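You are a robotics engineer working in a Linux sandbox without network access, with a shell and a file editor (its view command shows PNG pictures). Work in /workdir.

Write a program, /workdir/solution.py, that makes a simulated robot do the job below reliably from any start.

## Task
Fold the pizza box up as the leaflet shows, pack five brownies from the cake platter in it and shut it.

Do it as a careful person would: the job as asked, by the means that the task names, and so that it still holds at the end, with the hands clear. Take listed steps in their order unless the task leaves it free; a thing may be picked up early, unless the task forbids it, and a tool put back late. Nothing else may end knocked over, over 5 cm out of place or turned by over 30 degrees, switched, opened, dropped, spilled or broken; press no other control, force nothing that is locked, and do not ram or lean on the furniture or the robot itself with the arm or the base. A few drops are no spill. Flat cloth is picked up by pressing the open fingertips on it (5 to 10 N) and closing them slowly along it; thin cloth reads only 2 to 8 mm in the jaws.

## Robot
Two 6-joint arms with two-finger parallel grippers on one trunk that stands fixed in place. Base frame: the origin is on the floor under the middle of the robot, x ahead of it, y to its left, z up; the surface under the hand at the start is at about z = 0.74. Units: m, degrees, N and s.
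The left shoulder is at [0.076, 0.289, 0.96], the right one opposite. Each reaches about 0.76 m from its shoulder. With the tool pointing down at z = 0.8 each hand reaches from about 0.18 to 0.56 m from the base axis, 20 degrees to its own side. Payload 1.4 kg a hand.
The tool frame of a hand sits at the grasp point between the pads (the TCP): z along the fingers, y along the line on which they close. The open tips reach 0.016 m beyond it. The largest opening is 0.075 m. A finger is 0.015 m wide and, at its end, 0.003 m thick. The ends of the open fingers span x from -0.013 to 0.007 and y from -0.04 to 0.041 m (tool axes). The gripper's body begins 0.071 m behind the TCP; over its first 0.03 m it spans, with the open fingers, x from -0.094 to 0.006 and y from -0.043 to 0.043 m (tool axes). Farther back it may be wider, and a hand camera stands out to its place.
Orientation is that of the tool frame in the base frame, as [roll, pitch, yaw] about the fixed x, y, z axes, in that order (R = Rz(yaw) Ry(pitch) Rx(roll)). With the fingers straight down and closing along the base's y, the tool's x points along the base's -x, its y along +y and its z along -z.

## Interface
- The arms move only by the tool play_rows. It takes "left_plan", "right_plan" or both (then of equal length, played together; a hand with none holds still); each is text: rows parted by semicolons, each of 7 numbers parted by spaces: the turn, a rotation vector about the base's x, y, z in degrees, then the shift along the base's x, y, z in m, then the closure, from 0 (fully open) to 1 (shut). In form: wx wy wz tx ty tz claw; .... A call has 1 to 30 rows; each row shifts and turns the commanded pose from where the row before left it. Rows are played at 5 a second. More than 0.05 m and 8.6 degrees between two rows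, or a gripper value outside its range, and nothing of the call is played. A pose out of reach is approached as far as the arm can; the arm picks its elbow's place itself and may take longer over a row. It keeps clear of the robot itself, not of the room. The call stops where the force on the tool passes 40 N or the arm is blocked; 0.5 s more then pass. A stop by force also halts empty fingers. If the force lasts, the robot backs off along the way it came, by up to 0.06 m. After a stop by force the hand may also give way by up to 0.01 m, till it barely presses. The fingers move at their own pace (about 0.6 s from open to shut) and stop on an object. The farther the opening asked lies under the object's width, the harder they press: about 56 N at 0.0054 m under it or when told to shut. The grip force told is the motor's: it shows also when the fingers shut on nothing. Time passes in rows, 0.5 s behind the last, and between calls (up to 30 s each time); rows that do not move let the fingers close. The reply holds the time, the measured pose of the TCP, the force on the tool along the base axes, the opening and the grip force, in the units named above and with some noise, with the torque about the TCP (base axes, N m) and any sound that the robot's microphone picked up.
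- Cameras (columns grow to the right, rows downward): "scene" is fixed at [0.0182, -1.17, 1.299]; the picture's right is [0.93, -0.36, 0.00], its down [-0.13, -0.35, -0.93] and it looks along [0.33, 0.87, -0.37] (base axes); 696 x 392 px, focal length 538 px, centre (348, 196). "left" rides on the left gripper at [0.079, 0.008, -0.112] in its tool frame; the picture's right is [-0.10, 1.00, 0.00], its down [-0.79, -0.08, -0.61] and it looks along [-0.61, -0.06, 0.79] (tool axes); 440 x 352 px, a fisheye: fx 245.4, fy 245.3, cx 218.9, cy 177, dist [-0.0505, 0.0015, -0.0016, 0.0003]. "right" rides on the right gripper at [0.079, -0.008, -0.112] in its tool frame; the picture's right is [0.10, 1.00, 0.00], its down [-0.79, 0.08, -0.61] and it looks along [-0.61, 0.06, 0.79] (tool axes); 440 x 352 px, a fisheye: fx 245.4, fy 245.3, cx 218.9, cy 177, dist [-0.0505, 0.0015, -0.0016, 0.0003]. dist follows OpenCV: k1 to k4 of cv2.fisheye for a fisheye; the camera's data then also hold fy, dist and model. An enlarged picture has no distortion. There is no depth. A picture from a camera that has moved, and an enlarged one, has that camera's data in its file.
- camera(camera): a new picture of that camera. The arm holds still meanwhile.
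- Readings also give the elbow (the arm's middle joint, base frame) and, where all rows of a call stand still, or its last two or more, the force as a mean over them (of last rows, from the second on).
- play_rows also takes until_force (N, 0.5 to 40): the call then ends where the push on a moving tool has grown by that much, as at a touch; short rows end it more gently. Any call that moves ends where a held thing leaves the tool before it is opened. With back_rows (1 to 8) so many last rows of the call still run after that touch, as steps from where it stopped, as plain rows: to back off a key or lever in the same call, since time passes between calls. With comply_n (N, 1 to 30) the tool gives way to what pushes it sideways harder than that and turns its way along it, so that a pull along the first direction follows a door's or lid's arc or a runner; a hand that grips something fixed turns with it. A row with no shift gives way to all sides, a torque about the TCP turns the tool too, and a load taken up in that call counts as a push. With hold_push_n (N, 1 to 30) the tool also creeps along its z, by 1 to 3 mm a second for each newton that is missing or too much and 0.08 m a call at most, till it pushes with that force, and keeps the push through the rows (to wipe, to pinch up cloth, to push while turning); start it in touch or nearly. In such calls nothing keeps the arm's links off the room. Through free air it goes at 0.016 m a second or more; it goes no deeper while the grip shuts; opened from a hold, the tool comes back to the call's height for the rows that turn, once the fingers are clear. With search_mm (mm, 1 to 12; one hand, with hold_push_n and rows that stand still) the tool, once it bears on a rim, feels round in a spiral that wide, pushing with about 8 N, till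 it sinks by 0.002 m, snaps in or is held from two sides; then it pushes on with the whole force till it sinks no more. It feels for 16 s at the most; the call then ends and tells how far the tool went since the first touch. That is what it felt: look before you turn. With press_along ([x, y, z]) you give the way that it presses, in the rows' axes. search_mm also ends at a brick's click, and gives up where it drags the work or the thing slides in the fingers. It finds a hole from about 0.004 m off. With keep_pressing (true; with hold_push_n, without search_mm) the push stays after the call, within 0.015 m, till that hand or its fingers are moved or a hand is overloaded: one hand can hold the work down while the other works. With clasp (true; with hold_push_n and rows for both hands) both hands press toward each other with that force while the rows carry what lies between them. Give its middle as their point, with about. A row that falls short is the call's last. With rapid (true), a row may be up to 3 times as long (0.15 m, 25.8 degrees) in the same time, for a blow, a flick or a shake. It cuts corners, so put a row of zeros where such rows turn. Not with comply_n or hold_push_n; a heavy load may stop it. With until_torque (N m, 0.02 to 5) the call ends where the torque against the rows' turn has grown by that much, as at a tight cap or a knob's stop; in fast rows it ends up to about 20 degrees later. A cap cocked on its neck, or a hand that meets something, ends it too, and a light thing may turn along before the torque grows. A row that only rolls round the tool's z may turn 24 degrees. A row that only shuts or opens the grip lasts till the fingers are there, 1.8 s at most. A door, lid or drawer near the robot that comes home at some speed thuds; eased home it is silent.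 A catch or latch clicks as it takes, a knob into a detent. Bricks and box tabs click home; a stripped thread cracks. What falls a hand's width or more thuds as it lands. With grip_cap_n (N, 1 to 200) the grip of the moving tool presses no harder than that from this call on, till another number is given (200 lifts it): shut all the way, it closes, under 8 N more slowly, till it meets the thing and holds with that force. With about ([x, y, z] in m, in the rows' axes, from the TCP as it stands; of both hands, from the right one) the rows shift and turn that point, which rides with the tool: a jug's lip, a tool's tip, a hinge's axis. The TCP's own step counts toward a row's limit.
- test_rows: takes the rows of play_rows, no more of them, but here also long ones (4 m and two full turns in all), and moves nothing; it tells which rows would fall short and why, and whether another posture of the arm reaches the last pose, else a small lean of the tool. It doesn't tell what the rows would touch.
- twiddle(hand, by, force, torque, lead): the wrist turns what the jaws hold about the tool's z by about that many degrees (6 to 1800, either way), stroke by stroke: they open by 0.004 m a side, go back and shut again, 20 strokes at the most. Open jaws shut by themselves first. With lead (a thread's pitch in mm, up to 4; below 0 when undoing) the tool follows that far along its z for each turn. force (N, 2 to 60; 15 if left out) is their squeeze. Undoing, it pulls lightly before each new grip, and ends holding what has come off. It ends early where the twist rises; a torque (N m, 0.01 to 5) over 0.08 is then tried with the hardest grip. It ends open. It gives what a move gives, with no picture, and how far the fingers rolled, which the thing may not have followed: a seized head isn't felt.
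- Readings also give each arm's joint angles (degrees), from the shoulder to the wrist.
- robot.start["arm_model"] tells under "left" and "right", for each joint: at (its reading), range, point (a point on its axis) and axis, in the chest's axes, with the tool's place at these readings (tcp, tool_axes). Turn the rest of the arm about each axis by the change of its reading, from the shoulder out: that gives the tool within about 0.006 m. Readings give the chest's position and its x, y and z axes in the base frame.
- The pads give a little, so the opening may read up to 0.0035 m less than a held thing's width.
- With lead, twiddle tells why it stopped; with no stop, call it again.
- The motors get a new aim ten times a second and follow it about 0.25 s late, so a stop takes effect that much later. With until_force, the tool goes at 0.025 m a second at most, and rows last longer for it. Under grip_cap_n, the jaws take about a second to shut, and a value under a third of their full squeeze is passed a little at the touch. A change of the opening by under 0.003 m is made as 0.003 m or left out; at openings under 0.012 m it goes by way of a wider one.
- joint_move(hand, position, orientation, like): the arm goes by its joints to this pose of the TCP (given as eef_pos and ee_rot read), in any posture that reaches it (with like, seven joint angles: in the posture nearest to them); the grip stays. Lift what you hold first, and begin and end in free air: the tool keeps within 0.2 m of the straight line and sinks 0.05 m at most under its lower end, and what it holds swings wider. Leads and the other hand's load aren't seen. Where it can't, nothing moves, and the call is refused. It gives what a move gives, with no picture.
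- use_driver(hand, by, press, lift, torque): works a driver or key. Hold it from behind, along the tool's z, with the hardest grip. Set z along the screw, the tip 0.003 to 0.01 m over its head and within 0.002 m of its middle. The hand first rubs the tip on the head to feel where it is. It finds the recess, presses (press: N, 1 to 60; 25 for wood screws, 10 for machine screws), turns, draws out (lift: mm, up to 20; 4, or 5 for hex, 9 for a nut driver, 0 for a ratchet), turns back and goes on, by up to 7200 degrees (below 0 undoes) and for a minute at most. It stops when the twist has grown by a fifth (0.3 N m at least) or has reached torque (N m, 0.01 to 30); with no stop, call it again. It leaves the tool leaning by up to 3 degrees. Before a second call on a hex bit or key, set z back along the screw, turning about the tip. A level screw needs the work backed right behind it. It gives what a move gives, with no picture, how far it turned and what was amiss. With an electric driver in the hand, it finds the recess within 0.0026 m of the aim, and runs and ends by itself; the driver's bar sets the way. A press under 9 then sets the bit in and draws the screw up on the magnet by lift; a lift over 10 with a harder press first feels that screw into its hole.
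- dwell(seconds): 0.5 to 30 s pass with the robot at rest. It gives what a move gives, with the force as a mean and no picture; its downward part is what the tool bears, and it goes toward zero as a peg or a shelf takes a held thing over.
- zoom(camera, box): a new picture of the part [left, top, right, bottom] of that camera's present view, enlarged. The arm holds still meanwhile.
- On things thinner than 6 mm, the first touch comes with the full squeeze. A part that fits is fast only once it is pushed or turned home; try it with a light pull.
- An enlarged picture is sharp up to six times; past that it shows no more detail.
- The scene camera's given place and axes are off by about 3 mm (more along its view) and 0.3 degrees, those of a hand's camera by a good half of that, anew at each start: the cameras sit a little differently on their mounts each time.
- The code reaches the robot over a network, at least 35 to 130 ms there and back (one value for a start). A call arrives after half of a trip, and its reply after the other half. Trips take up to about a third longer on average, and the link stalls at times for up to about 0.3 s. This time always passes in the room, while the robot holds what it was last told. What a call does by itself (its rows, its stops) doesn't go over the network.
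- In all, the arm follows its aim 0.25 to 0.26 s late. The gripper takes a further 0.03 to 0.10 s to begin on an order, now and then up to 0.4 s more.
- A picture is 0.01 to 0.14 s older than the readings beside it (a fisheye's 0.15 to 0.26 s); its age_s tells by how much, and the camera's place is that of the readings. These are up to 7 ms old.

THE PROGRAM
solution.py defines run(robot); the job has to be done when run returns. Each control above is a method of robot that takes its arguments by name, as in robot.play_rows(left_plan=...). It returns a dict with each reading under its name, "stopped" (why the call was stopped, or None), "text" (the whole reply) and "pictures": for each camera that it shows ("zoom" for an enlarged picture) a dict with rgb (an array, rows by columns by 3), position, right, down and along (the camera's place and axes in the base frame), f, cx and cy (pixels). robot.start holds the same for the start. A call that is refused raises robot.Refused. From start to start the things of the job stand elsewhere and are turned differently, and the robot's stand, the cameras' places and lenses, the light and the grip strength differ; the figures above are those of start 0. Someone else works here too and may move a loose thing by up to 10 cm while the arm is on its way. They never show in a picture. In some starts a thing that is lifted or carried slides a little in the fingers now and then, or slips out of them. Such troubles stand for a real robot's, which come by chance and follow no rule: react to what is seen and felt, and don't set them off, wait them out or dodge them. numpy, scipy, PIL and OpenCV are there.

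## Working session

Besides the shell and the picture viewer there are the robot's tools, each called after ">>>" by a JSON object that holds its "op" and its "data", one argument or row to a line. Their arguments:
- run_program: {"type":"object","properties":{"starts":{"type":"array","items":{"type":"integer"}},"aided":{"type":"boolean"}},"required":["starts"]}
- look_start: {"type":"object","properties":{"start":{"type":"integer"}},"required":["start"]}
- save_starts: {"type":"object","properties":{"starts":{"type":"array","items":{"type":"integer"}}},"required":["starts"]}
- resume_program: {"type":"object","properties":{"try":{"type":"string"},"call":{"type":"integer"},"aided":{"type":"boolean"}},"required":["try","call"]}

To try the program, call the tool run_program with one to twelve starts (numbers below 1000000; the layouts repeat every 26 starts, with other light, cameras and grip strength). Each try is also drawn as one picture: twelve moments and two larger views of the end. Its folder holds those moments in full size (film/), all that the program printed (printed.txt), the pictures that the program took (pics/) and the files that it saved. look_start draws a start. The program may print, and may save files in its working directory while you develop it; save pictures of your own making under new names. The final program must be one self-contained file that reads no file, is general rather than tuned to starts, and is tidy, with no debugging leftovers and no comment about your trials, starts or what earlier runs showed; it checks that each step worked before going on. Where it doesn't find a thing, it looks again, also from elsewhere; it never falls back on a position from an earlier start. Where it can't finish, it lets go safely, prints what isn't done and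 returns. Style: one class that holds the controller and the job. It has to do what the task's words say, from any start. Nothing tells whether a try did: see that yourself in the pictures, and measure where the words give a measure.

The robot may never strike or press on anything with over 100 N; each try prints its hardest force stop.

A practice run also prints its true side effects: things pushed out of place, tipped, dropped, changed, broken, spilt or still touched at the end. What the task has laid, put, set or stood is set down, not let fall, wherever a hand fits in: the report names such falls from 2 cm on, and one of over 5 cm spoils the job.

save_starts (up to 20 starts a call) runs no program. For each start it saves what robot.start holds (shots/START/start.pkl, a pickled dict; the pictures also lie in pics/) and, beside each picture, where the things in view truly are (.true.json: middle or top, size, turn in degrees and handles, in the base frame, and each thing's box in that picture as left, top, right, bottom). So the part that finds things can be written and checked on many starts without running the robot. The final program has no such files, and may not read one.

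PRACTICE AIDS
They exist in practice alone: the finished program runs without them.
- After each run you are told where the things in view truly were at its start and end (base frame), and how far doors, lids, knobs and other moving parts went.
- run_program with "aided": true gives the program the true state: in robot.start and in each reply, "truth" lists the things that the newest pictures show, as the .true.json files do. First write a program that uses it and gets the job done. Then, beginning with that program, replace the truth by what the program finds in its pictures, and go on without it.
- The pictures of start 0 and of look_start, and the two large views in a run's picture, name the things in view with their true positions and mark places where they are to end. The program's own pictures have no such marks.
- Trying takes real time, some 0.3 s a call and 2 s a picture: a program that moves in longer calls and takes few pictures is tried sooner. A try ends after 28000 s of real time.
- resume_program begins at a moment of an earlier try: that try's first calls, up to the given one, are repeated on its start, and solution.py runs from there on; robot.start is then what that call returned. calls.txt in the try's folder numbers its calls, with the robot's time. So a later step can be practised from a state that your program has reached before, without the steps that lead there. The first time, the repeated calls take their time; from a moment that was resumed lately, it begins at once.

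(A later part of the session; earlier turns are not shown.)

```bash
cd /workdir; cat src/c_move.py src/d_job.py
```

```text
    def snap(self, hand):
        return self.robot.camera(camera=hand)['pictures'][hand]

    def overhead(self, hand, x, y, height, yaw, pitch):
        """Take a hand to a view of the table; y and yaw are given as for the left hand."""
        self.glide(hand, Way(vec(x, y * SIDE[hand], TABLE + height), attitude(yaw * SIDE[hand], pitch), OPEN, np.zeros(6)))

    def look(self, hand):
        """Find the box from where the hand is, or else from farther off."""
        for view in (None, (0.28, 0.1, 0.22, 0, -6), (0.3, 0.25, 0.23, -40, -3), (0.3, 0, 0.2, -20, 0), (0.4, 0.2, 0.2, -70, 0)):
            if view:
                self.let_go()
                self.overhead(hand, *view)
            picture = self.snap(hand)
            if self.observe(hand, picture):
                return picture
        raise GiveUp('the box is not to be seen')

    # ------------------------------------------------------------ what the arms can reach

    def way(self, point, tool, width, tip=TIP, force=NONE, at=None):
        """A waypoint, given in the box frame: the tool's point tip is there, and pushes with force (or at does)."""
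        origin, axes = self.box_frame()
        tool = axes @ tool
        arm, force = np.broadcast_arrays(tool @ (tip if at is None else at), force @ axes.T)
        return Way(origin + point @ axes.T - tool @ tip, tool, width, np.concatenate([force, cross(arm, force)], -1))

    def carried(self, way, place):
        """The waypoint as it would be if the box stood at this place (x, y, yaw)."""
        swing = spin((place[..., 2:] - self.state[BOX][2]) * Z)
        return Way(place * [1, 1, 0] + TABLE * Z + apply(swing, way.tcp - self.box_frame()[0]), swing @ way.tool, way.width,
                   np.concatenate([apply(swing, way.wrench[..., :3]), apply(swing, way.wrench[..., 3:])], -1))

    def motor_angles(self, hand, way):
        """The joints' readings at a waypoint, how far the command must lie beyond them, and the reach to spare."""
        errors = self.state[ARM[hand]]
        q, spare = inverse(self.root[hand] + errors[12:15], way.tcp, way.tool)
        jacobian, weight = forward(self.root[hand], q)[2:4]
        give = apply(undo(jacobian), way.wrench) / STIFFNESS
        strain = np.linalg.norm(apply(jacobian[..., :3, :], give), axis=-1)
        give = give * (MOST_STRAIN / np.maximum(strain, MOST_STRAIN))[..., None]
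        return q - errors[:6] - errors[6:12] * weight + FLEX * give, give, np.minimum(spare - 0.004, 0.4 * (0.125 - strain))

    def margin(self, hand, way):
        """How far a waypoint is within the arm's limits, in degrees of its joints or in mm."""
        q, give, spare = self.motor_angles(hand, way)
        tcp, tool, *_, balls = forward(self.root[hand], q + give)
        hull = tcp[..., None, :] + HULL @ undo(tool)
        ledge = (outside(hull, *LEDGE) - LEDGE_GAP - 0.012 * (np.abs(hull[..., 1]) > 0.22)).min(-1)
        ledge = np.minimum(ledge, outside(hull - self.root[hand], *COLUMN).min(-1) - LEDGE_GAP)
        for points, gap in ((hull, 0.046), (balls[..., 1:4, :], 0.09)):
            ledge = np.minimum(ledge, np.linalg.norm(points[..., :2] - POLE, axis=-1).min(-1) - gap)
        joints = [np.minimum(a - JOINT_RANGE[:, 0], JOINT_RANGE[:, 1] - a).min(-1) for a in (q, q + give)]
        elbow = np.minimum(q, q + give)[..., 2] - ELBOW_BEND - np.radians(8)
        return np.minimum(1000 * np.minimum(spare, ledge), np.degrees(np.min([elbow, *joints], 0)))

    def occupied(self, hand, way, commanded=False):
        """The room that an arm takes up at a waypoint, as the robot reckons it."""
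        q, give, _ = self.motor_angles(hand, way)
        tcp, tool, *_, balls = forward(self.root[hand], q + give * commanded)
        halves = BULK[1] + np.asarray(way.width)[..., None, None] * np.outer(X, Y / 2)
        corners = (BULK[0][:, None] + halves[..., None, :] * CORNERS).reshape(*halves.shape[:-2], -1, 3)
        return tcp, tool, halves, tcp[..., None, :] + corners @ undo(tool), balls

    @staticmethod
    def between(one, other):
        """The gap in mm between two arms, each as occupied gives it."""
        gaps = [np.linalg.norm(one[4][..., None, :] - other[4][..., None, :, :], axis=-1).min((-1, -2)) - 2 * BALL]
        for (tcp, tool, halves, _, _), (*_, corners, balls) in ((one, other), (other, one)):
            for points, radius in ((corners, 0), (balls, BALL)):
                local = (points - tcp[..., None, :]) @ tool
                gaps += [outside(local, middle, halves[..., k, None, :]).min(-1) - radius for k, middle in enumerate(BULK[0])]
        return 1000 * np.min(gaps, 0)

    def leeway(self, way, points):
        """The gap in mm between a hand at a waypoint and points that are given in the box frame."""
        origin, axes = self.box_frame()
        local = (origin + np.r_[points, [-Z]] @ axes.T - way.tcp[..., None, :]) @ way.tool
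        body = np.minimum(outside(local, vec(-0.044, 0, -0.13), vec(0.05, 0.06, 0.07)),
                          outside(local, vec(0.05, 0, -0.125), vec(0.05, 0.02, 0.025)))
        local[..., 1] = np.abs(np.abs(local[..., 1]) - np.asarray(way.width)[..., None] / 2)
        normals, distances = finger_faces(0)
        return 1000 * np.minimum((local @ normals.T - distances).max(-1), body).min(-1)

    # ------------------------------------------------------------ moving the arms

    def rebase(self, hand, width, stopped=False):
        """Take the arm's present pose as the start of its next move. After a stop the robot does so, too."""
        q = inverse(self.root[hand], *self.read_pose(hand))[0]
        lag = 0 * q if stopped else inverse(self.root[hand], *self.command[hand])[0] - q
        self.lag[hand] = np.clip(lag, -2.5 * FRICTION_LAG, 2.5 * FRICTION_LAG)
        self.joints[hand], self.command[hand] = q, forward(self.root[hand], q + self.lag[hand])[:2]
        self.aim[hand] = Way(*self.true_pose(hand), width, np.zeros(6))

    def row_count(self, hand, way, step, by_joints):
        ends = sum(self.motor_angles(hand, stack([self.aim[hand], way]))[:2])
        tcp, tool = forward(self.root[hand], ends)[:2]
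        swing = np.abs(ends[1] - ends[0]).max() / 0.23 if by_joints else np.linalg.norm(rotvec_of(tool[1] @ tool[0].T)) / 0.115
        return int(max(np.linalg.norm(tcp[1] - tcp[0]) / step, abs(way.width - self.aim[hand].width) / step, swing)) + 1

    def row(self, hand, way, share, by_joints):
        """The row that goes on to this share of the leg to a waypoint. It allows for the joints' give and friction."""
        start = self.aim[hand]
        tcp, width, wrench = (start[k] + share * (way[k] - start[k]) for k in (0, 2, 3))
        if by_joints:
            first, last = sum(self.motor_angles(hand, stack([start, way]))[:2])
            q, give = first + (last - first) * (1 - np.cos(np.pi * share) + 2 * share) / 4, 0
        else:
            tool = spin(share * rotvec_of(way.tool @ start.tool.T)) @ start.tool
            q, give, _ = self.motor_angles(hand, Way(tcp, tool, width, wrench))
        lag, change = self.lag[hand], q - self.joints[hand]
        most = np.maximum(FRICTION_LAG, np.abs(lag) - 0.2 * np.abs(change))
        self.lag[hand] = np.clip(lag + 6 * change, -np.where(lag < 0, most, FRICTION_LAG), np.where(lag > 0, most, FRICTION_LAG))
        (from_tcp, from_tool), (tcp, tool) = self.command[hand], forward(self.root[hand], q + give + self.lag[hand])[:2]
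        self.joints[hand], self.command[hand] = q, (tcp, tool)
        return np.r_[np.degrees(rotvec_of(tool @ from_tool.T)), tcp - from_tcp, np.clip(1 - width / OPEN, 0, 1)]

    def move(self, plans, step=0.035, still=0, by_joints=False, **options):
        """Play each hand's waypoints, in step with the other's. Tells whether they were played to their end."""
        rows, legs = [], []
        last = max(map(len, plans.values())) - 1
        for leg in range(last + 1):
            ends = {hand: ways[min(leg, len(ways) - 1)] for hand, ways in plans.items()}
            count = max(self.row_count(hand, end, step, by_joints) for hand, end in ends.items())
            easing = [count - 0.25] * bool(still and leg == last)
            for share in np.r_[1:count, easing, count] / count:
                row = np.array([self.row(hand, end, share, by_joints) for hand, end in ends.items()])
                size = max(np.linalg.norm(row[:, :3], axis=1).max() / 8.5, np.linalg.norm(row[:, 3:6], axis=1).max() / 0.049)
                parts = int(size / (3 if by_joints else 1)) + 1
                rows += [row / ([parts] * 6 + [1])] * parts
                legs += [leg] * parts
            self.aim.update(ends)
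        rows = np.array(rows + [rows[-1] * ([0] * 6 + [1])] * still)
        if still:                                          # the fingers answer sooner than the arm
            rows[1:, :, 6] = rows[:-1, :, 6].copy()
        for first in range(0, len(rows), 30):
            texts = {hand + '_plan': ';'.join(' '.join('%.5f' % value for value in row) for row in rows[first:first + 30, number])
                     for number, hand in enumerate(plans)}
            self.reading = self.robot.play_rows(**texts, **options, **({'rapid': True} if by_joints else {}))
            self.clicks += str(self.reading.get('heard')).count('click')
            if self.reading['stopped'] or 'out of reach' in self.reading['text']:
                self.recover(plans)
                slipped = re.search(r'row (\d+).*held thing left', self.reading['stopped'] or '')
                leg = legs[min(first + int(slipped.group(1)), len(legs)) - 1] if slipped else None
                return bool(slipped) and self.move({hand: ways[min(leg, len(ways) - 1):] for hand, ways in plans.items()},
                                                   step, still, by_joints, **options)
        return True

    def recover(self, moved):
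        """After a call that fell short, go on from where the arms are, and press on the box again."""
        told = self.reading
        for hand in HANDS:
            held = self.aim[hand]
            if hand in moved or told['stopped']:
                self.rebase(hand, held.width, stopped=True)
                brace = self.bracing.pop(hand, None)
                if brace is not None:
                    self.move({hand: [held._replace(tcp=self.aim[hand].tcp)]})
                    self.bracing[hand] = brace
        self.reading = {**self.reading, 'stopped': told['stopped'], 'text': told['text']}

    def settle(self, plans, tolerance=0.002, **options):
        """Move through free air, and correct the last pose till it is met. Tells whether it nearly is."""
        self.move(plans, still=1, **options)
        for attempt in range(3):
            for hand, ways in plans.items():
                self.rebase(hand, ways[-1].width)
            miss = max(np.linalg.norm(self.aim[hand].tcp - ways[-1].tcp) for hand, ways in plans.items())
            if miss < tolerance or attempt == 2:
                return miss < max(tolerance, 0.005)
            if 'other arm' in self.reading['text']:
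                self.give_way([hand for hand in HANDS if hand not in plans and hand not in self.bracing] or list(plans))
            self.move({hand: ways[-1:] for hand, ways in plans.items()}, still=1)

    def give_way(self, hands):
        """Move these hands a little up and out to their own sides."""
        self.move({hand: [self.aim[hand]._replace(tcp=self.aim[hand].tcp + vec(0, 0.05 * SIDE[hand], 0.02))] for hand in hands})

    def glide(self, hand, way, tolerance=0.02, **others):
        """Travel to a waypoint in free air, over the top of the box; the other hand travels along or makes room."""
        other, start = OTHER[hand], self.aim[hand]
        if not others and other not in self.bracing:
            path = stack([end._replace(tcp=tcp) for end in (start, way) for tcp in np.linspace(start.tcp, way.tcp, 6)[2:]])
            if self.between(self.occupied(hand, path), self.occupied(other, self.aim[other])).min() < 15:
                self.park(other)
        return self.settle({name: self.over_the_box(name, end) for name, end in {hand: way, **others}.items()},
                           tolerance, step=0.06, by_joints=True)

    def over_the_box(self, hand, way):
        height = TABLE + max(0.045 + self.rim()[:, 2].max(), 0.075)
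        return [lifted(end, max(height - end.tcp[2], 0)) for end in (self.aim[hand], way) if end.tcp[2] < height - 0.01] + [way]

    def park(self, hand):
        spot = Way(vec(0.3, 0.45 * SIDE[hand], TABLE + 0.24), attitude(), OPEN, np.zeros(6))
        if np.linalg.norm(self.aim[hand].tcp - spot.tcp) > 0.03:
            self.settle({hand: self.over_the_box(hand, spot)}, 0.03, step=0.06, by_joints=True)

    # ------------------------------------------------------------ laying the box ready for a step

    def survey(self):
        """Find the blank and the platter, and calibrate both arms on the blank from several sides."""
        first = self.search('right', self.reading['pictures']['right'])
        self.reset(BOX, first, vec(0.03, 0.03, 0.1))
        for hand in HANDS:
            self.park(OTHER[hand])
            middle = SIDE[hand] * (self.state[BOX][1] - 0.09)
            for x, y, *pose in ((0.28, 0.05, 0.22, 0, -6), (0.33, 0.17, 0.16, -80, 0), (0.36, 0.05, 0.1, 35, 5)):
                self.overhead(hand, x, np.clip(middle + y, 0.03, 0.35), *pose)
                picture = self.look(hand)
                self.learn_fingertips(hand, picture)
                self.note_brownies(hand, picture)
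        lain = self.state[BOX][0] if abs(self.state[BOX][0] - first[0]) < 0.04 else first[0]
        self.table_edge = lain - 0.146                     # the table is known to reach as far as the blank has lain
        self.platter_edge = lain + 0.2
        if len(self.loose) < 3:
            self.seek_brownies()
        if not self.loose:
            raise GiveUp('no brownies are to be seen')
        self.platter_edge = np.median([brownie[0] for brownie in self.loose]) - 0.036

    def rim(self, hinge=None, angle=None):
        """Points on the edges of all panels, in the box frame; a hinge may be supposed to stand at another angle."""
        folds = self.state[FOLDS].copy()
        if hinge:
            folds[HINGES.index(hinge)] = np.radians(angle)
        turns, shifts = fold_blank(folds)
        return apply(turns[RIM_PANEL], RIM_POINT) + shifts[RIM_PANEL]

    def obstacles(self, hinge=None):
        """Points on the raised panels that stay where they are, and points that the hinge's panels pass through."""
        moved = MOVED_BY[RIM_PANEL, HINGES.index(hinge)] if hinge else np.zeros(len(RIM_PANEL), bool)
        fixed = self.rim()[~moved]
        swept = [self.rim(hinge, angle)[moved][::3] for angle in range(15, 170, 15) if hinge and hinge != 'front wall']
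        return fixed[fixed[:, 2] > 0.008][::2], np.concatenate([np.zeros((0, 3))] + swept)

    def brace_way(self, brace, force=NONE):
        return self.way(brace.spot, brace.tool, 0, force=force - brace.press * Z)

    def braces(self, hand, spots, press, obstacles):
        """The ways in which a hand can press on one of the spots without touching the obstacles, and their costs."""
        side = -SIDE[hand]
        x, y, yaw, pitch, roll = np.array([(*spot, yaw, *tilt) for spot, yaw, tilt in product(
            spots, (0, 45, -45, 90, -90), ((0, 0), (18, 0), (0, 18), (18, 18), (32, 10), (0, 30)))]).T
        found = Brace(np.c_[x, y, np.full(len(x), CARD)], turn(Y, -pitch) @ turn(X, side * roll) @ attitude(side * yaw), press)
        gap = self.leeway(self.brace_way(found), obstacles)
        fits = gap >= min(gap.max(), 6)
        cost = 0.015 * np.abs(yaw) + 0.08 * np.hypot(pitch, roll) + 0.3 * np.maximum(14 - gap, 0)
        return Brace(found.spot[fits], found.tool[fits], press), cost[fits]

    def room(self, places):
        """How many mm the box would have to spare at these places, toward the platter and the table's edge."""
        rim = self.rim()[::2]
        far = (rim[:, 0] * np.cos(places[:, 2:]) - rim[:, 1] * np.sin(places[:, 2:]) - 0.008 * (rim[:, 2] > 0.012)).max(1)
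        return 1000 * np.minimum(self.platter_edge - far - places[:, 0], places[:, 0] - self.table_edge - 0.045)

    def over_table(self, way):
        """How many mm the fingers keep off the platter and, where they are down on the table, off its edge."""
        x, _, z = np.moveaxis(way.tcp + TIP[2] * way.tool[..., 2] - TABLE * Z, -1, 0)
        half = (np.asarray(way.width) / 2 + 0.005) * np.abs(way.tool[..., 0, 1])
        return 1000 * np.minimum(self.platter_edge - x - half + 0.5 * np.maximum(z - 0.03, 0), x - half - self.table_edge + (z > 0.008))

    def plan(self, choices, places, effort, spots, press, hinge):
        """The best of the places, the choices and the other hand's braces, with its score and its least margin."""
        def worth(margin):
            return np.minimum(np.minimum(margin, 14), 3 * margin)

        def reach(hand, ways):
            there = self.carried(ways, places[:, None])
            return np.minimum(self.margin(hand, there), self.over_table(there))

        fixed, swept = self.obstacles(hinge)
        room, holders, best = self.room(places), {}, (-np.inf,)
        for choice in choices:
            phases, other = choice.phases(), OTHER[choice.hand]
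            ways = stack(phases[0][:1] + [way for phase in phases[1:] for way in phase[::-5][::-1]])
            margin = np.minimum(np.minimum(reach(choice.hand, ways).min(1), room), self.leeway(ways, fixed).min() + 3)
            cost = effort + choice.cost
            if (worth(margin) - cost).max() <= best[0] + (2 if press else 0):
                continue
            brace = None
            if press:
                if other not in holders:
                    options, costs = self.braces(other, spots, press, np.r_[fixed, swept])
                    holders[other] = options, costs, reach(other, self.brace_way(options))
                options, costs, holds = holders[other]
                likely = places[np.argmax(worth(np.minimum(margin, holds.max(1))) - cost)]
                worker = self.occupied(choice.hand, self.carried(Way(*(part[:, None] for part in ways)), likely), True)
                holder = self.carried(self.brace_way(options), likely)
                gap = np.min([*self.between(worker, self.occupied(other, holder)),
                              *self.between(worker, self.occupied(other, holder, True)),
                              *self.between([part[[0, -1]] for part in worker], self.occupied(other, lifted(holder, 0.09)))], 0)
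                if other in self.bracing:
                    held = self.bracing[other]
                    costs = costs + 3 * np.any((options.spot != held.spot) | np.any(options.tool != held.tool, -1), -1)
                margin = np.minimum(np.minimum(margin[:, None], holds), gap + 3)
                cost = cost[:, None] + costs + 12 * self.swivel(ways, options) ** 2
            index = np.unravel_index(np.argmax(worth(margin) - cost), margin.shape)
            if press:
                brace = Brace(options.spot[index[1]], options.tool[index[1]], press)
            best = max(best, (worth(margin[index]) - cost[index], margin[index], index[0], choice, brace), key=lambda entry: entry[0])
        return best

    def swivel(self, ways, braces):
        """The most that a hand's pushes turn the box about each brace, as a share of what its friction withstands."""
        origin, axes = self.box_frame()
        torque = cross(ways.tcp[:, None] - origin - braces.spot @ axes.T, ways.wrench[:, None, :3])[..., 2]
        lever = np.maximum(0.14 ** 2 - (braces.spot ** 2).sum(1), 0.006) / 0.12
        return (np.abs(torque) / (0.55 * (braces.press - ways.wrench[:, 2:3]) * lever)).max(0)

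    def arrange(self, choices, spots=(), press=0, hinge=None):
        """Pick one of the choices, slide the box to where that is in reach, and bring the hands to their posts."""
        for attempt in range(6):
            here = self.state[BOX].copy()
            places = np.array([here, *product(np.arange(self.platter_edge - 0.11, self.table_edge + 0.055, -0.012),
                                              (0, 0.05, 0.1, 0.15), np.radians([0, -7, 7]))])[:None if attempt < 4 else 1]
            away = np.abs(places - here)
            effort = (away @ [30, 10, 0] + np.abs(places - [0, 0.08, 0]) @ [0, 10, 12] + 5 + 4 * attempt) * np.any(away, 1)
            score, margin, index, choice, brace = self.plan(choices, places[:1], effort[:1], spots, press, hinge)
            if score < 6 - 4 * attempt:
                score, margin, index, choice, brace = self.plan(choices, places, effort, spots, press, hinge)
            if index:
                self.slide_box(places[index])
                continue
            if margin < -8:
                break
            other = OTHER[choice.hand]
            if not (brace and other in self.bracing and all(map(np.array_equal, brace, self.bracing[other]))):
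                self.let_go()
            self.glide(choice.hand, choice.phases()[0][0])
            self.look(choice.hand)
            if np.linalg.norm((self.state[BOX] - here) * [1, 1, 0.2]) > 0.025:
                self.let_go()
            elif not brace or self.bracing or self.brace(other, brace):
                return choice
        raise GiveUp('the box cannot be brought to where it can be worked on')

    def brace(self, hand, brace):
        """Bring the shut fingers down on the box and press. Tells whether they got there."""
        way = self.brace_way(brace)
        if self.settle({hand: self.over_the_box(hand, lifted(way, 0.02))}, 0.006, step=0.06, by_joints=True):
            self.move({hand: [lifted(way, height) for height in (0.012, 0.006, 0)]
                       + [way._replace(wrench=share * way.wrench) for share in (0.15, 0.35, 0.65, 1)]})
            self.bracing[hand] = brace
            self.disturb(0.002, 0.5)
            self.observe(OTHER[hand], self.snap(OTHER[hand]))
        return hand in self.bracing

    def let_go(self):
        """Lift the hand that holds the box down, if one does."""
        for hand in list(self.bracing):
            del self.bracing[hand]
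            way = self.aim[hand]._replace(tcp=self.true_pose(hand, loaded=True)[0])
            self.settle({hand: [self.aim[hand]._replace(wrench=0.4 * way.wrench), lifted(way, 0.006), lifted(way, 0.1)]}, 0.03)
            self.disturb(0.002, 0.5)

    def push(self, hand, ways, **options):
        """Move a hand against the box, while the hand that holds it down pushes back."""
        plans, other = {hand: ways}, OTHER[hand]
        if other in self.bracing:
            held, forces = self.aim[other], stack(ways).wrench[:, :3] * [-0.6, -0.6, 0] - self.bracing[other].press * Z
            plans[other] = [held._replace(wrench=np.r_[force, cross(held.tool @ TIP, force)]) for force in forces]
        return self.move(plans, **options)

    def slide_box(self, place):
        """Slide the box to a place (x, y, yaw) with a finger of each hand on it."""
        self.let_go()
        start, braces = self.state[BOX].copy(), {}
        for hand, rows in (('left', (0.13, 0.04) if self.angle('wall top') < 4 else (0.04, 0)), ('right', (-0.24, -0.19))):
            options, costs = self.braces(hand, list(product((0, -0.04, 0.04), rows)), 12, self.obstacles()[0])
            margins = self.margin(hand, self.carried(self.brace_way(options), np.array([[start], [place]]))).min(0)
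            best = np.argmax(np.minimum(margins, 14) - costs + 20 * np.abs(options.spot[:, 1] + 0.09))
            braces[hand] = Brace(options.spot[best], options.tool[best], 9)

        def touch(hand, height=0.0, force=NONE):
            return self.way(braces[hand].spot + height * Z, braces[hand].tool, 0, force=force)

        def touching():
            return {hand: brace._replace(spot=self.in_box(hand, TIP)[0] * [1, 1, 0] + CARD * Z) for hand, brace in braces.items()}

        self.glide('left', touch('left', 0.025), 0.008, right=touch('right', 0.025))
        self.move({hand: [touch(hand, *step) for step in ((0.014,), (0.007,), (0,), (0, -4 * Z), (0, -9 * Z))] for hand in HANDS})
        braces = touching()
        count = int(np.linalg.norm((place - start) * [1, 1, 0.25]) / 0.015) + 2
        plans, pulls = {hand: [] for hand in HANDS}, {}
        for share in np.arange(1, count + 1) / count:
            self.state[BOX] = start + share * (place - start)
            for hand in HANDS:
                heading = np.r_[(place - start)[:2], 0] @ self.box_frame()[1] + (place - start)[2] * cross(Z, braces[hand].spot)
                pulls[hand] = 5 * heading / (np.linalg.norm(heading) + 0.002)
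                plans[hand].append(self.brace_way(braces[hand], pulls[hand]))
        self.move(plans, still=1)
        for _ in range(2):
            short = {hand: braces[hand].spot - brace.spot for hand, brace in touching().items()}
            if max(map(np.linalg.norm, short.values())) > 0.004:
                pulls = {hand: pulls[hand] + 200 * short[hand] for hand in HANDS}
                self.move({hand: [self.brace_way(braces[hand], pulls[hand])] for hand in HANDS}, still=1)
        braces = touching()
        self.settle({hand: [touch(hand, force=-6 * Z), touch(hand, 0.005), touch(hand, 0.11)._replace(width=OPEN)]
                     for hand in HANDS}, 0.02)
        self.disturb(0.01, 3)
        for hand in HANDS:
            self.look(hand)
```

```bash
cd /workdir; cat src/e_two.py src/f_wall.py
```

```text
    # ------------------------------------------------------------ folding a panel that lies on the table

    @staticmethod
    def crease_line(hinge, along):
        """A point on a crease, the way across it to the panel's edge, and how far that is."""
        panel = PANELS[hinge]
        return (panel.hinge + along * np.abs(cross(panel.outward, Z)) + CARD / 2 * Z, panel.outward,
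                ((panel.outline - panel.hinge) @ panel.outward).max() - 0.003 * (hinge == 'inner wall'))

    def pinch_phases(self, hinge, along, tool):
        """Waypoints to stand astride of a flat panel, to pinch it, to lean so that its edge lifts, and to let go."""
        origin, out, radius = self.crease_line(hinge, along)
        inset, outer = 0.0705 - radius, np.sign(tool[:, 1] @ out)

        def at(lean, width, press=0, shared=0, up=0.0, squeeze=0):
            inner_tip, outer_tip = (vec(-0.001, side * (width / 2 + 0.001), TIP[2]) for side in (-outer, outer))
            return self.way(origin - inset * out + (CARD / 2 + up) * Z, turn(cross(out, Z), lean) @ tool, width - squeeze,
                            inner_tip, -press * (Z + 0.15 * (lean > 0) * out), inner_tip + shared * (outer_tip - inner_tip))

        return [[at(0, OPEN, up=0.085), at(-2.3, OPEN, up=0.012)],
                [at(-2.3, OPEN, up=up) for up in (0.008, 0.004, 0)] + [at(-2.3, OPEN, press, 0.3) for press in (4, 9, 14, 20)],
                [at(-2.3, OPEN, 20, 0.3, squeeze=0.0165)] * 4,
                [at(lean, 0.069, 20 - lean / 5, squeeze=0.02) for lean in np.linspace(0, 34, 7)[1:]],
                [at(34, 0.072, 7), at(34, OPEN, 4), at(34, OPEN, up=0.005), at(15, OPEN, up=0.03), at(0, OPEN, up=0.085)]]

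    def pinch(self, hand, phases):
        """Lift the edge of a flat panel. Tells whether the jaws held it to the end."""
        above, down, grip, lean, away = phases
        held = (self.settle({hand: above[1:]}, 0.0025) and self.move({hand: down}) and self.move({hand: grip}, grip_cap_n=13)
                and self.move({hand: lean}, step=0.05, grip_cap_n=13) and self.reading[hand + '_gripper_force'] > 2)
        self.settle({hand: away}, 0.03, grip_cap_n=200)
        self.disturb(0.004, 1.5)
        return held

    def sweep_phases(self, side, along, tool, lean):
        """Waypoints for the outer finger: down beside a side whose edge is off the table, over with it, and back."""
        origin, out, radius = self.crease_line(side, along)
        tool, first = turn(cross(Z, out), lean) @ tool, np.clip(self.angle(side), 10, 18)
        tip = vec(-0.001, np.sign(tool[:, 1] @ out) * OPEN / 2, TIP[2])

        def at(angle, push=0.0, off=0.0, up=0.0):
            radial, back = cos(angle) * out + sin(angle) * Z, sin(angle) * out - cos(angle) * Z
            overlap = np.interp(angle, (50, 85), (radius * sin(first), 0.014)) * (radial if angle > 84 else Z + sin(lean) * out)
            turning, slant = np.interp(angle, (10, 60, 90, 130, 160), (2.5, 3.5, 5, 6, 22)), np.interp(angle, (10, 50, 80), (21, 50, 80))
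            return self.way(origin + radius * radial + CARD / 2 * sin(angle) * back - overlap + off * out + up * Z,
                            tool, OPEN, tip, -push * turning * (back + radial * cos(slant) / sin(slant)))

        return [[at(first, off=0.008, up=0.03), at(first, off=0.008, up=0.015)],
                [at(first, off=0.008), at(first), at(first, 0.5)] + [at(angle, 1) for angle in np.linspace(first, 168, 17)],
                [at(angle, 0.3) for angle in np.linspace(160, 82, 4)] + [at(82, off=0.01), at(82, off=0.01, up=0.07)]]

    def sweep(self, hand, phases):
        """Push a side over, down to the floor, and let it spring back."""
        above, over, back = phases
        if self.settle({hand: above}, 0.003):
            self.push(hand, over, still=4)
            self.push(hand, back[:-1])
        self.settle({hand: back[-1:]}, 0.03)
        self.disturb(0.007, 3)

    def side_phases(self, side, along, tool, lean):
        return self.pinch_phases(side, along, tool) + self.sweep_phases(side, along, tool, lean)

    def fold_side(self, side):
        """Fold a side over, far enough for it to spring back to nearly upright."""
        across = np.sign(PANELS[side].hinge[0])
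        choices = [Choice(10 * abs(along) + 0.4 * (6 - lean), hand, partial(self.side_phases, side, along, attitude(yaw), lean))
                   for lean, along, hand, yaw in product((6, -2), (0, 0.04, -0.04, 0.075, -0.075), HANDS, (90, -90))]
        spots = list(product(across * vec(0.02, -0.02, -0.06), (-0.085, -0.05, 0, 0.05, 0.085)))
        for _ in range(5):
            choice = self.arrange(choices, spots, 22, side)
            for _ in range(3):
                if self.angle(side) > 17:
                    break
                held = self.pinch(choice.hand, choice.phases()[:5])
                self.expect(side, 20 if held else 8, 12)
                self.look(choice.hand)
            self.sweep(choice.hand, choice.phases()[5:])
            self.expect(side, 60, 22)
            for ear in EARS:
                if PANELS[ear].parent == side:
                    self.expect(ear, -10, 10)
            self.look(choice.hand)
            if self.angle(side) > 68:
                return
        raise GiveUp('the %s does not stay up' % side)

    def fold_sides(self):
        for side in SIDES:
            self.fold_side(side)

    # ------------------------------------------------------------ the ears

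    def behind(self, hinge, angle, spot, tool, off=0.0, push=0.0):
        """The waypoint at which the shut fingers touch the back of a panel, their tip by a spot of the flat blank."""
        folds, number = self.state[FOLDS].copy(), NAMES.index(hinge)
        folds[number - 1] = np.radians(angle)
        rotation, shift = (part[number] for part in fold_blank(folds))
        tip, back = rotation @ spot + shift, -rotation[:, 2]
        normals, distances = finger_faces(0)
        edge = (RIM_POINT[RIM_PANEL == number] @ rotation.T + shift - tip) @ tool + TIP
        rates = normals @ (back @ tool)
        crossings = (edge @ normals.T - distances) / np.where(np.abs(rates) < 1e-6, 1e-6, rates)
        enter, leave = np.where(rates > -1e-6, crossings, -1).max(1), np.where(rates > -1e-6, 1, crossings).min(1)
        clear = max([np.abs(back @ tool) @ vec(0.008, 0.003, 0), *leave[leave > enter]])
        return self.way(tip + (clear + CARD / 2 + off) * back, tool, 0, force=-push * back)

    def nudge_phases(self, hinge, spot, tool, bend, rest):
        """Waypoints to come down behind a standing panel, to push it till it is bent so far, and to let it spring back."""
        start = self.angle(hinge)
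        down = self.behind(hinge, start - min(2 * self.doubt(hinge), 20), spot, tool, 0.012)
        back = [self.behind(hinge, bend + share * (rest - bend), spot, tool, 0.008 * share) for share in (0.33, 0.67, 1)]
        return [[lifted(down, 0.075), lifted(down, 0.04)], [down],
                [self.behind(hinge, angle, spot, tool, push=1.5 * (angle - start) / (bend - start))
                 for angle in np.linspace(start, bend, int(abs(bend - start) / 12) + 2)],
                back + [lifted(back[-1], 0.08)]]

    def nudge(self, hand, hinge, spot, tools, bend, rest):
        """Push a standing panel over with the shut fingers, in the best of some (cost, orientation) pairs."""
        choices = [Choice(cost, hand, partial(self.nudge_phases, hinge, spot, tool, bend, rest)) for cost, tool in tools]
        spots = list(product((0, -0.03), -SIDE[hand] * vec(0.04, 0.07, 0.135)))
        above, down, over, back = self.arrange(choices, spots, 14, hinge if 'ear' in hinge else None).phases()
        if self.settle({hand: above[1:]}, 0.004) and self.move({hand: down}, step=0.02):
            self.move({hand: over}, still=2)
        self.settle({hand: back}, 0.03)
        self.disturb(0.003, 1)

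    def fold_ear(self, ear):
        """Fold an ear in, with the fingers turned to lie flat on it at the end."""
        panel = PANELS[ear]
        across, along = np.sign(panel.hinge[:2])
        hand = 'left' if along > 0 else 'right'
        tools = [(0.2 * pitch + 0.05 * (60 - yaw), turn(Y, -pitch) @ attitude(yaw * across * along))
                 for pitch, yaw in product((0, 15, 30), (60, 30, 0))]
        self.nudge(hand, ear, panel.hinge + 0.04 * panel.outward + 0.002 * across * X, tools, 155, 92)
        self.expect(ear, 80, 4.5)
        self.expect(panel.parent, min(self.angle(panel.parent), 75), 4)

    def inspect(self, guesses):
        """Look at the whole box from above, and measure the hinges that have a guess (angle, spread) anew."""
        self.let_go()
        self.glide('left', self.way(vec(0, 0.13, 0.15), attitude(-80), OPEN))
        for hinge, guess in guesses.items():
            self.expect(hinge, *guess)
        self.look('left')
        for hinge in guesses:
            if self.doubt(hinge) > 5:
                self.expect(hinge, self.angle(hinge), 4.5)

    def fold_ears(self):
        for _ in range(3):
            for ear in EARS:
                if self.angle(ear) < 45:
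                    self.fold_ear(ear)
            self.inspect(dict.fromkeys(EARS, (78, 30)))
            if min(map(self.angle, EARS)) > 45:
                return
        raise GiveUp('an ear does not stay folded in')

    def straighten(self, side):
        """Push a side upright, from where it springs back less far than it stood."""
        tools = [(0.1 * pitch + 0.02 * abs(yaw), turn(Y, -pitch) @ attitude(yaw)) for pitch, yaw in product((0, 15, 30), (0, 45, -45, 90))]
        self.nudge('left', side, vec(np.sign(PANELS[side].hinge[0]) * 0.135, 0.07, 0), tools, 98, 80)
        self.expect(side, 79, 4)

    # ------------------------------------------------------------ the front wall

    def wall_way(self, finger, y, z, lean, width, push=0, lift=0, squeeze=0, x=-16):
        """The tip of the outer (1) or inner (-1) finger is at y, z across the front wall. Lengths are in mm."""
        return self.way(vec(x, y, z) / 1000, turn(X, -lean) @ attitude(), (width - squeeze) / 1000,
                        TIP + finger * width / 2000 * Y, vec(0, -push, lift))

    def lift_inner_wall(self):
        """Pinch the inner wall till its edge stays off the table, so that a finger can get under it."""
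        choice = self.arrange([Choice(0, 'left', partial(self.pinch_phases, 'inner wall', -0.022, attitude()))])
        for count in range(4):
            held = self.pinch('left', choice.phases())
            self.expect('wall top', 10, 4)
            self.look('left')
            if held and count:
                return

    def hook_phases(self):
        """Waypoints to get under the inner wall, to draw it over till the wall's top is creased, and to let go."""
        at = partial(self.wall_way, -1, x=-8)
        return [[at(222, 60, 40, 0), at(220, 10, 40, 0)],
                [at(218, 3, 40, 0), at(218, 3, 40, 0, 0, -2), at(217, 3, 40, 0, 0, -2), at(214, 3, 40, 0, 1, -1), at(201, 5, 40, 0, 2.5),
                 at(197, 30, 20, 0, 2.5), at(186, 54, -5, 0, 2, -0.5), at(161, 75, -20, 0, 1.6, -1), at(132, 82, -24, 0, 1.3, -1)],
                [at(112, 78, -24, 0, 1.2, -1.3), at(101, 74, -15, 0, 1.2, -1.8), at(94, 68, 5, 30, 1.1, -2.2), at(93, 66, 10, 34, 1.1, -2.2)],
                [at(104, 82, 10, 30), at(135, 105, 10, 30), at(160, 125, 10, 30)]]

    def roll_phases(self):
        """Waypoints to raise the front wall, to bring the inner wall down over the ears, to squeeze it home and to let go."""
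        outer, inner = partial(self.wall_way, 1), partial(self.wall_way, -1)
        return [[outer(215, 85, 48, 75), outer(190, 30, 48, 75), outer(168, 12, 48, 75)],
                [outer(141, 14, 48, 75, 0.5, 0.5), outer(134, 27, 48, 75, 1.5, 1.8), outer(121, 37, 52, 75, 3, 1.5),
                 outer(110, 43, 58, 75, 3.5, 0.5)],
                [outer(110, 43, 58, 53, 3.3), inner(74, 80, 48, 54, 2.5, -1), inner(65, 60, 27, 56, 0, -5)],
                [inner(63, 50, 20, 52, -0.5, -10), inner(63, 48, 20, 52, -0.5, -16), inner(63, 46, 20, 52, -0.5, -22)],
                [inner(66, 38, 12, 42, -1.5, -5), inner(78, 24, 3, 28, 0, -3), inner(88, 20, 0, 16, 0, -2)],
                [inner(93, 19, 0, 10, 0, -2, 10)],
                [inner(85, 18, 0, 27), inner(85, 100, 0, 27)]]

    def lock_phases(self, across=-0.016):
        """Waypoints to come over the top of the rolled wall, to press it down, and to come away."""
        def at(z, press=0):
            return self.way(vec(across, 0.096, z), attitude(-90), 0, force=-press * Z)

        return [[at(0.1), at(0.07)], [at(0.06), at(0.055, 3), at(0.054, 10), at(0.054, 18), at(0.054, 27)], [at(0.056, 5), at(0.07), at(0.12)]]

    def face_wall(self, phases):
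        """Have the right hand hold the box's floor down, and the left one stand ready at the front wall."""
        spots = list(product((0, -0.03), (-0.05, -0.07, -0.085)))
        return self.arrange([Choice(0, 'left', phases)], spots, 18, 'front wall').phases()

    def hook(self):
        above, rise, over, away = self.face_wall(lambda: self.hook_phases() + self.roll_phases())[:4]
        if self.settle({'left': above}, 0.002) and self.move({'left': rise}, step=0.012):
            self.move({'left': over}, step=0.012, still=2)
        self.settle({'left': away}, 0.03, step=0.02)
        self.disturb(0.003, 1)
        for hinge, guess in (('front wall', (22, 14)), ('wall top', (45, 18)), ('inner wall', (2, 3))):
            self.expect(hinge, *guess)
        self.look('left')

    def roll(self):
        """Roll the wall over the ears. Tells whether its two layers have come together."""
        above, rise, over, press, down, home, away = self.face_wall(self.roll_phases)
        if self.settle({'left': above}, 0.003) and self.move({'left': rise + over}, step=0.008, still=1):
            for way in press + press[-1:] * 3:
                if self.in_box('left', TIP - self.width('left') / 2 * Y)[0][2] > 0.042:
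                    self.move({'left': [way]}, step=0.008, still=6)
            for way in down:
                self.move({'left': [way]}, step=0.008, still=3)
            for _ in range(3):
                self.move({'left': home}, still=12, grip_cap_n=200)
                if self.holds_wall():
                    break
        rolled = self.holds_wall()
        self.settle({'left': away}, 0.03)
        self.disturb(0.003, 1)
        for hinge, angle in (('front wall', 90), ('wall top', 72), ('inner wall', 107)):
            self.expect(hinge, *((angle, 3) if rolled else (48, 14)))
        return rolled

    def holds_wall(self):
        return 0.0065 < self.width('left') < 0.0102

    def lock(self):
        """Press the wall's top down till both tabs have clicked into their slots."""
        self.let_go()
        for across in (-0.016, 0.05, -0.05):
            above, down, away = self.arrange([Choice(0, 'left', partial(self.lock_phases, across))]).phases()
            if self.settle({'left': above[1:]}, 0.002):
                self.move({'left': down[:3]}, step=0.008, still=6)
                self.move({'left': down[3:]}, step=0.012, still=10)
            self.settle({'left': away}, 0.03)
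            for hinge in ('wall top', 'inner wall'):
                self.expect(hinge, 90, 3)
            if self.clicks >= 2:
                return True
        return False

    def fold_front_wall(self):
        for side in SIDES:
            self.straighten(side)
        self.clicks = 0
        for attempt in range(6):
            if attempt and self.angle('wall top') < 30:
                self.lift_inner_wall()
            if self.angle('wall top') < 30:
                self.hook()
            if self.angle('wall top') >= 30 and self.roll():
                for hinge in SIDES + EARS[2:]:
                    self.expect(hinge, 89, 2)
                if self.lock():
                    return
        raise GiveUp('the front wall does not lock')
```

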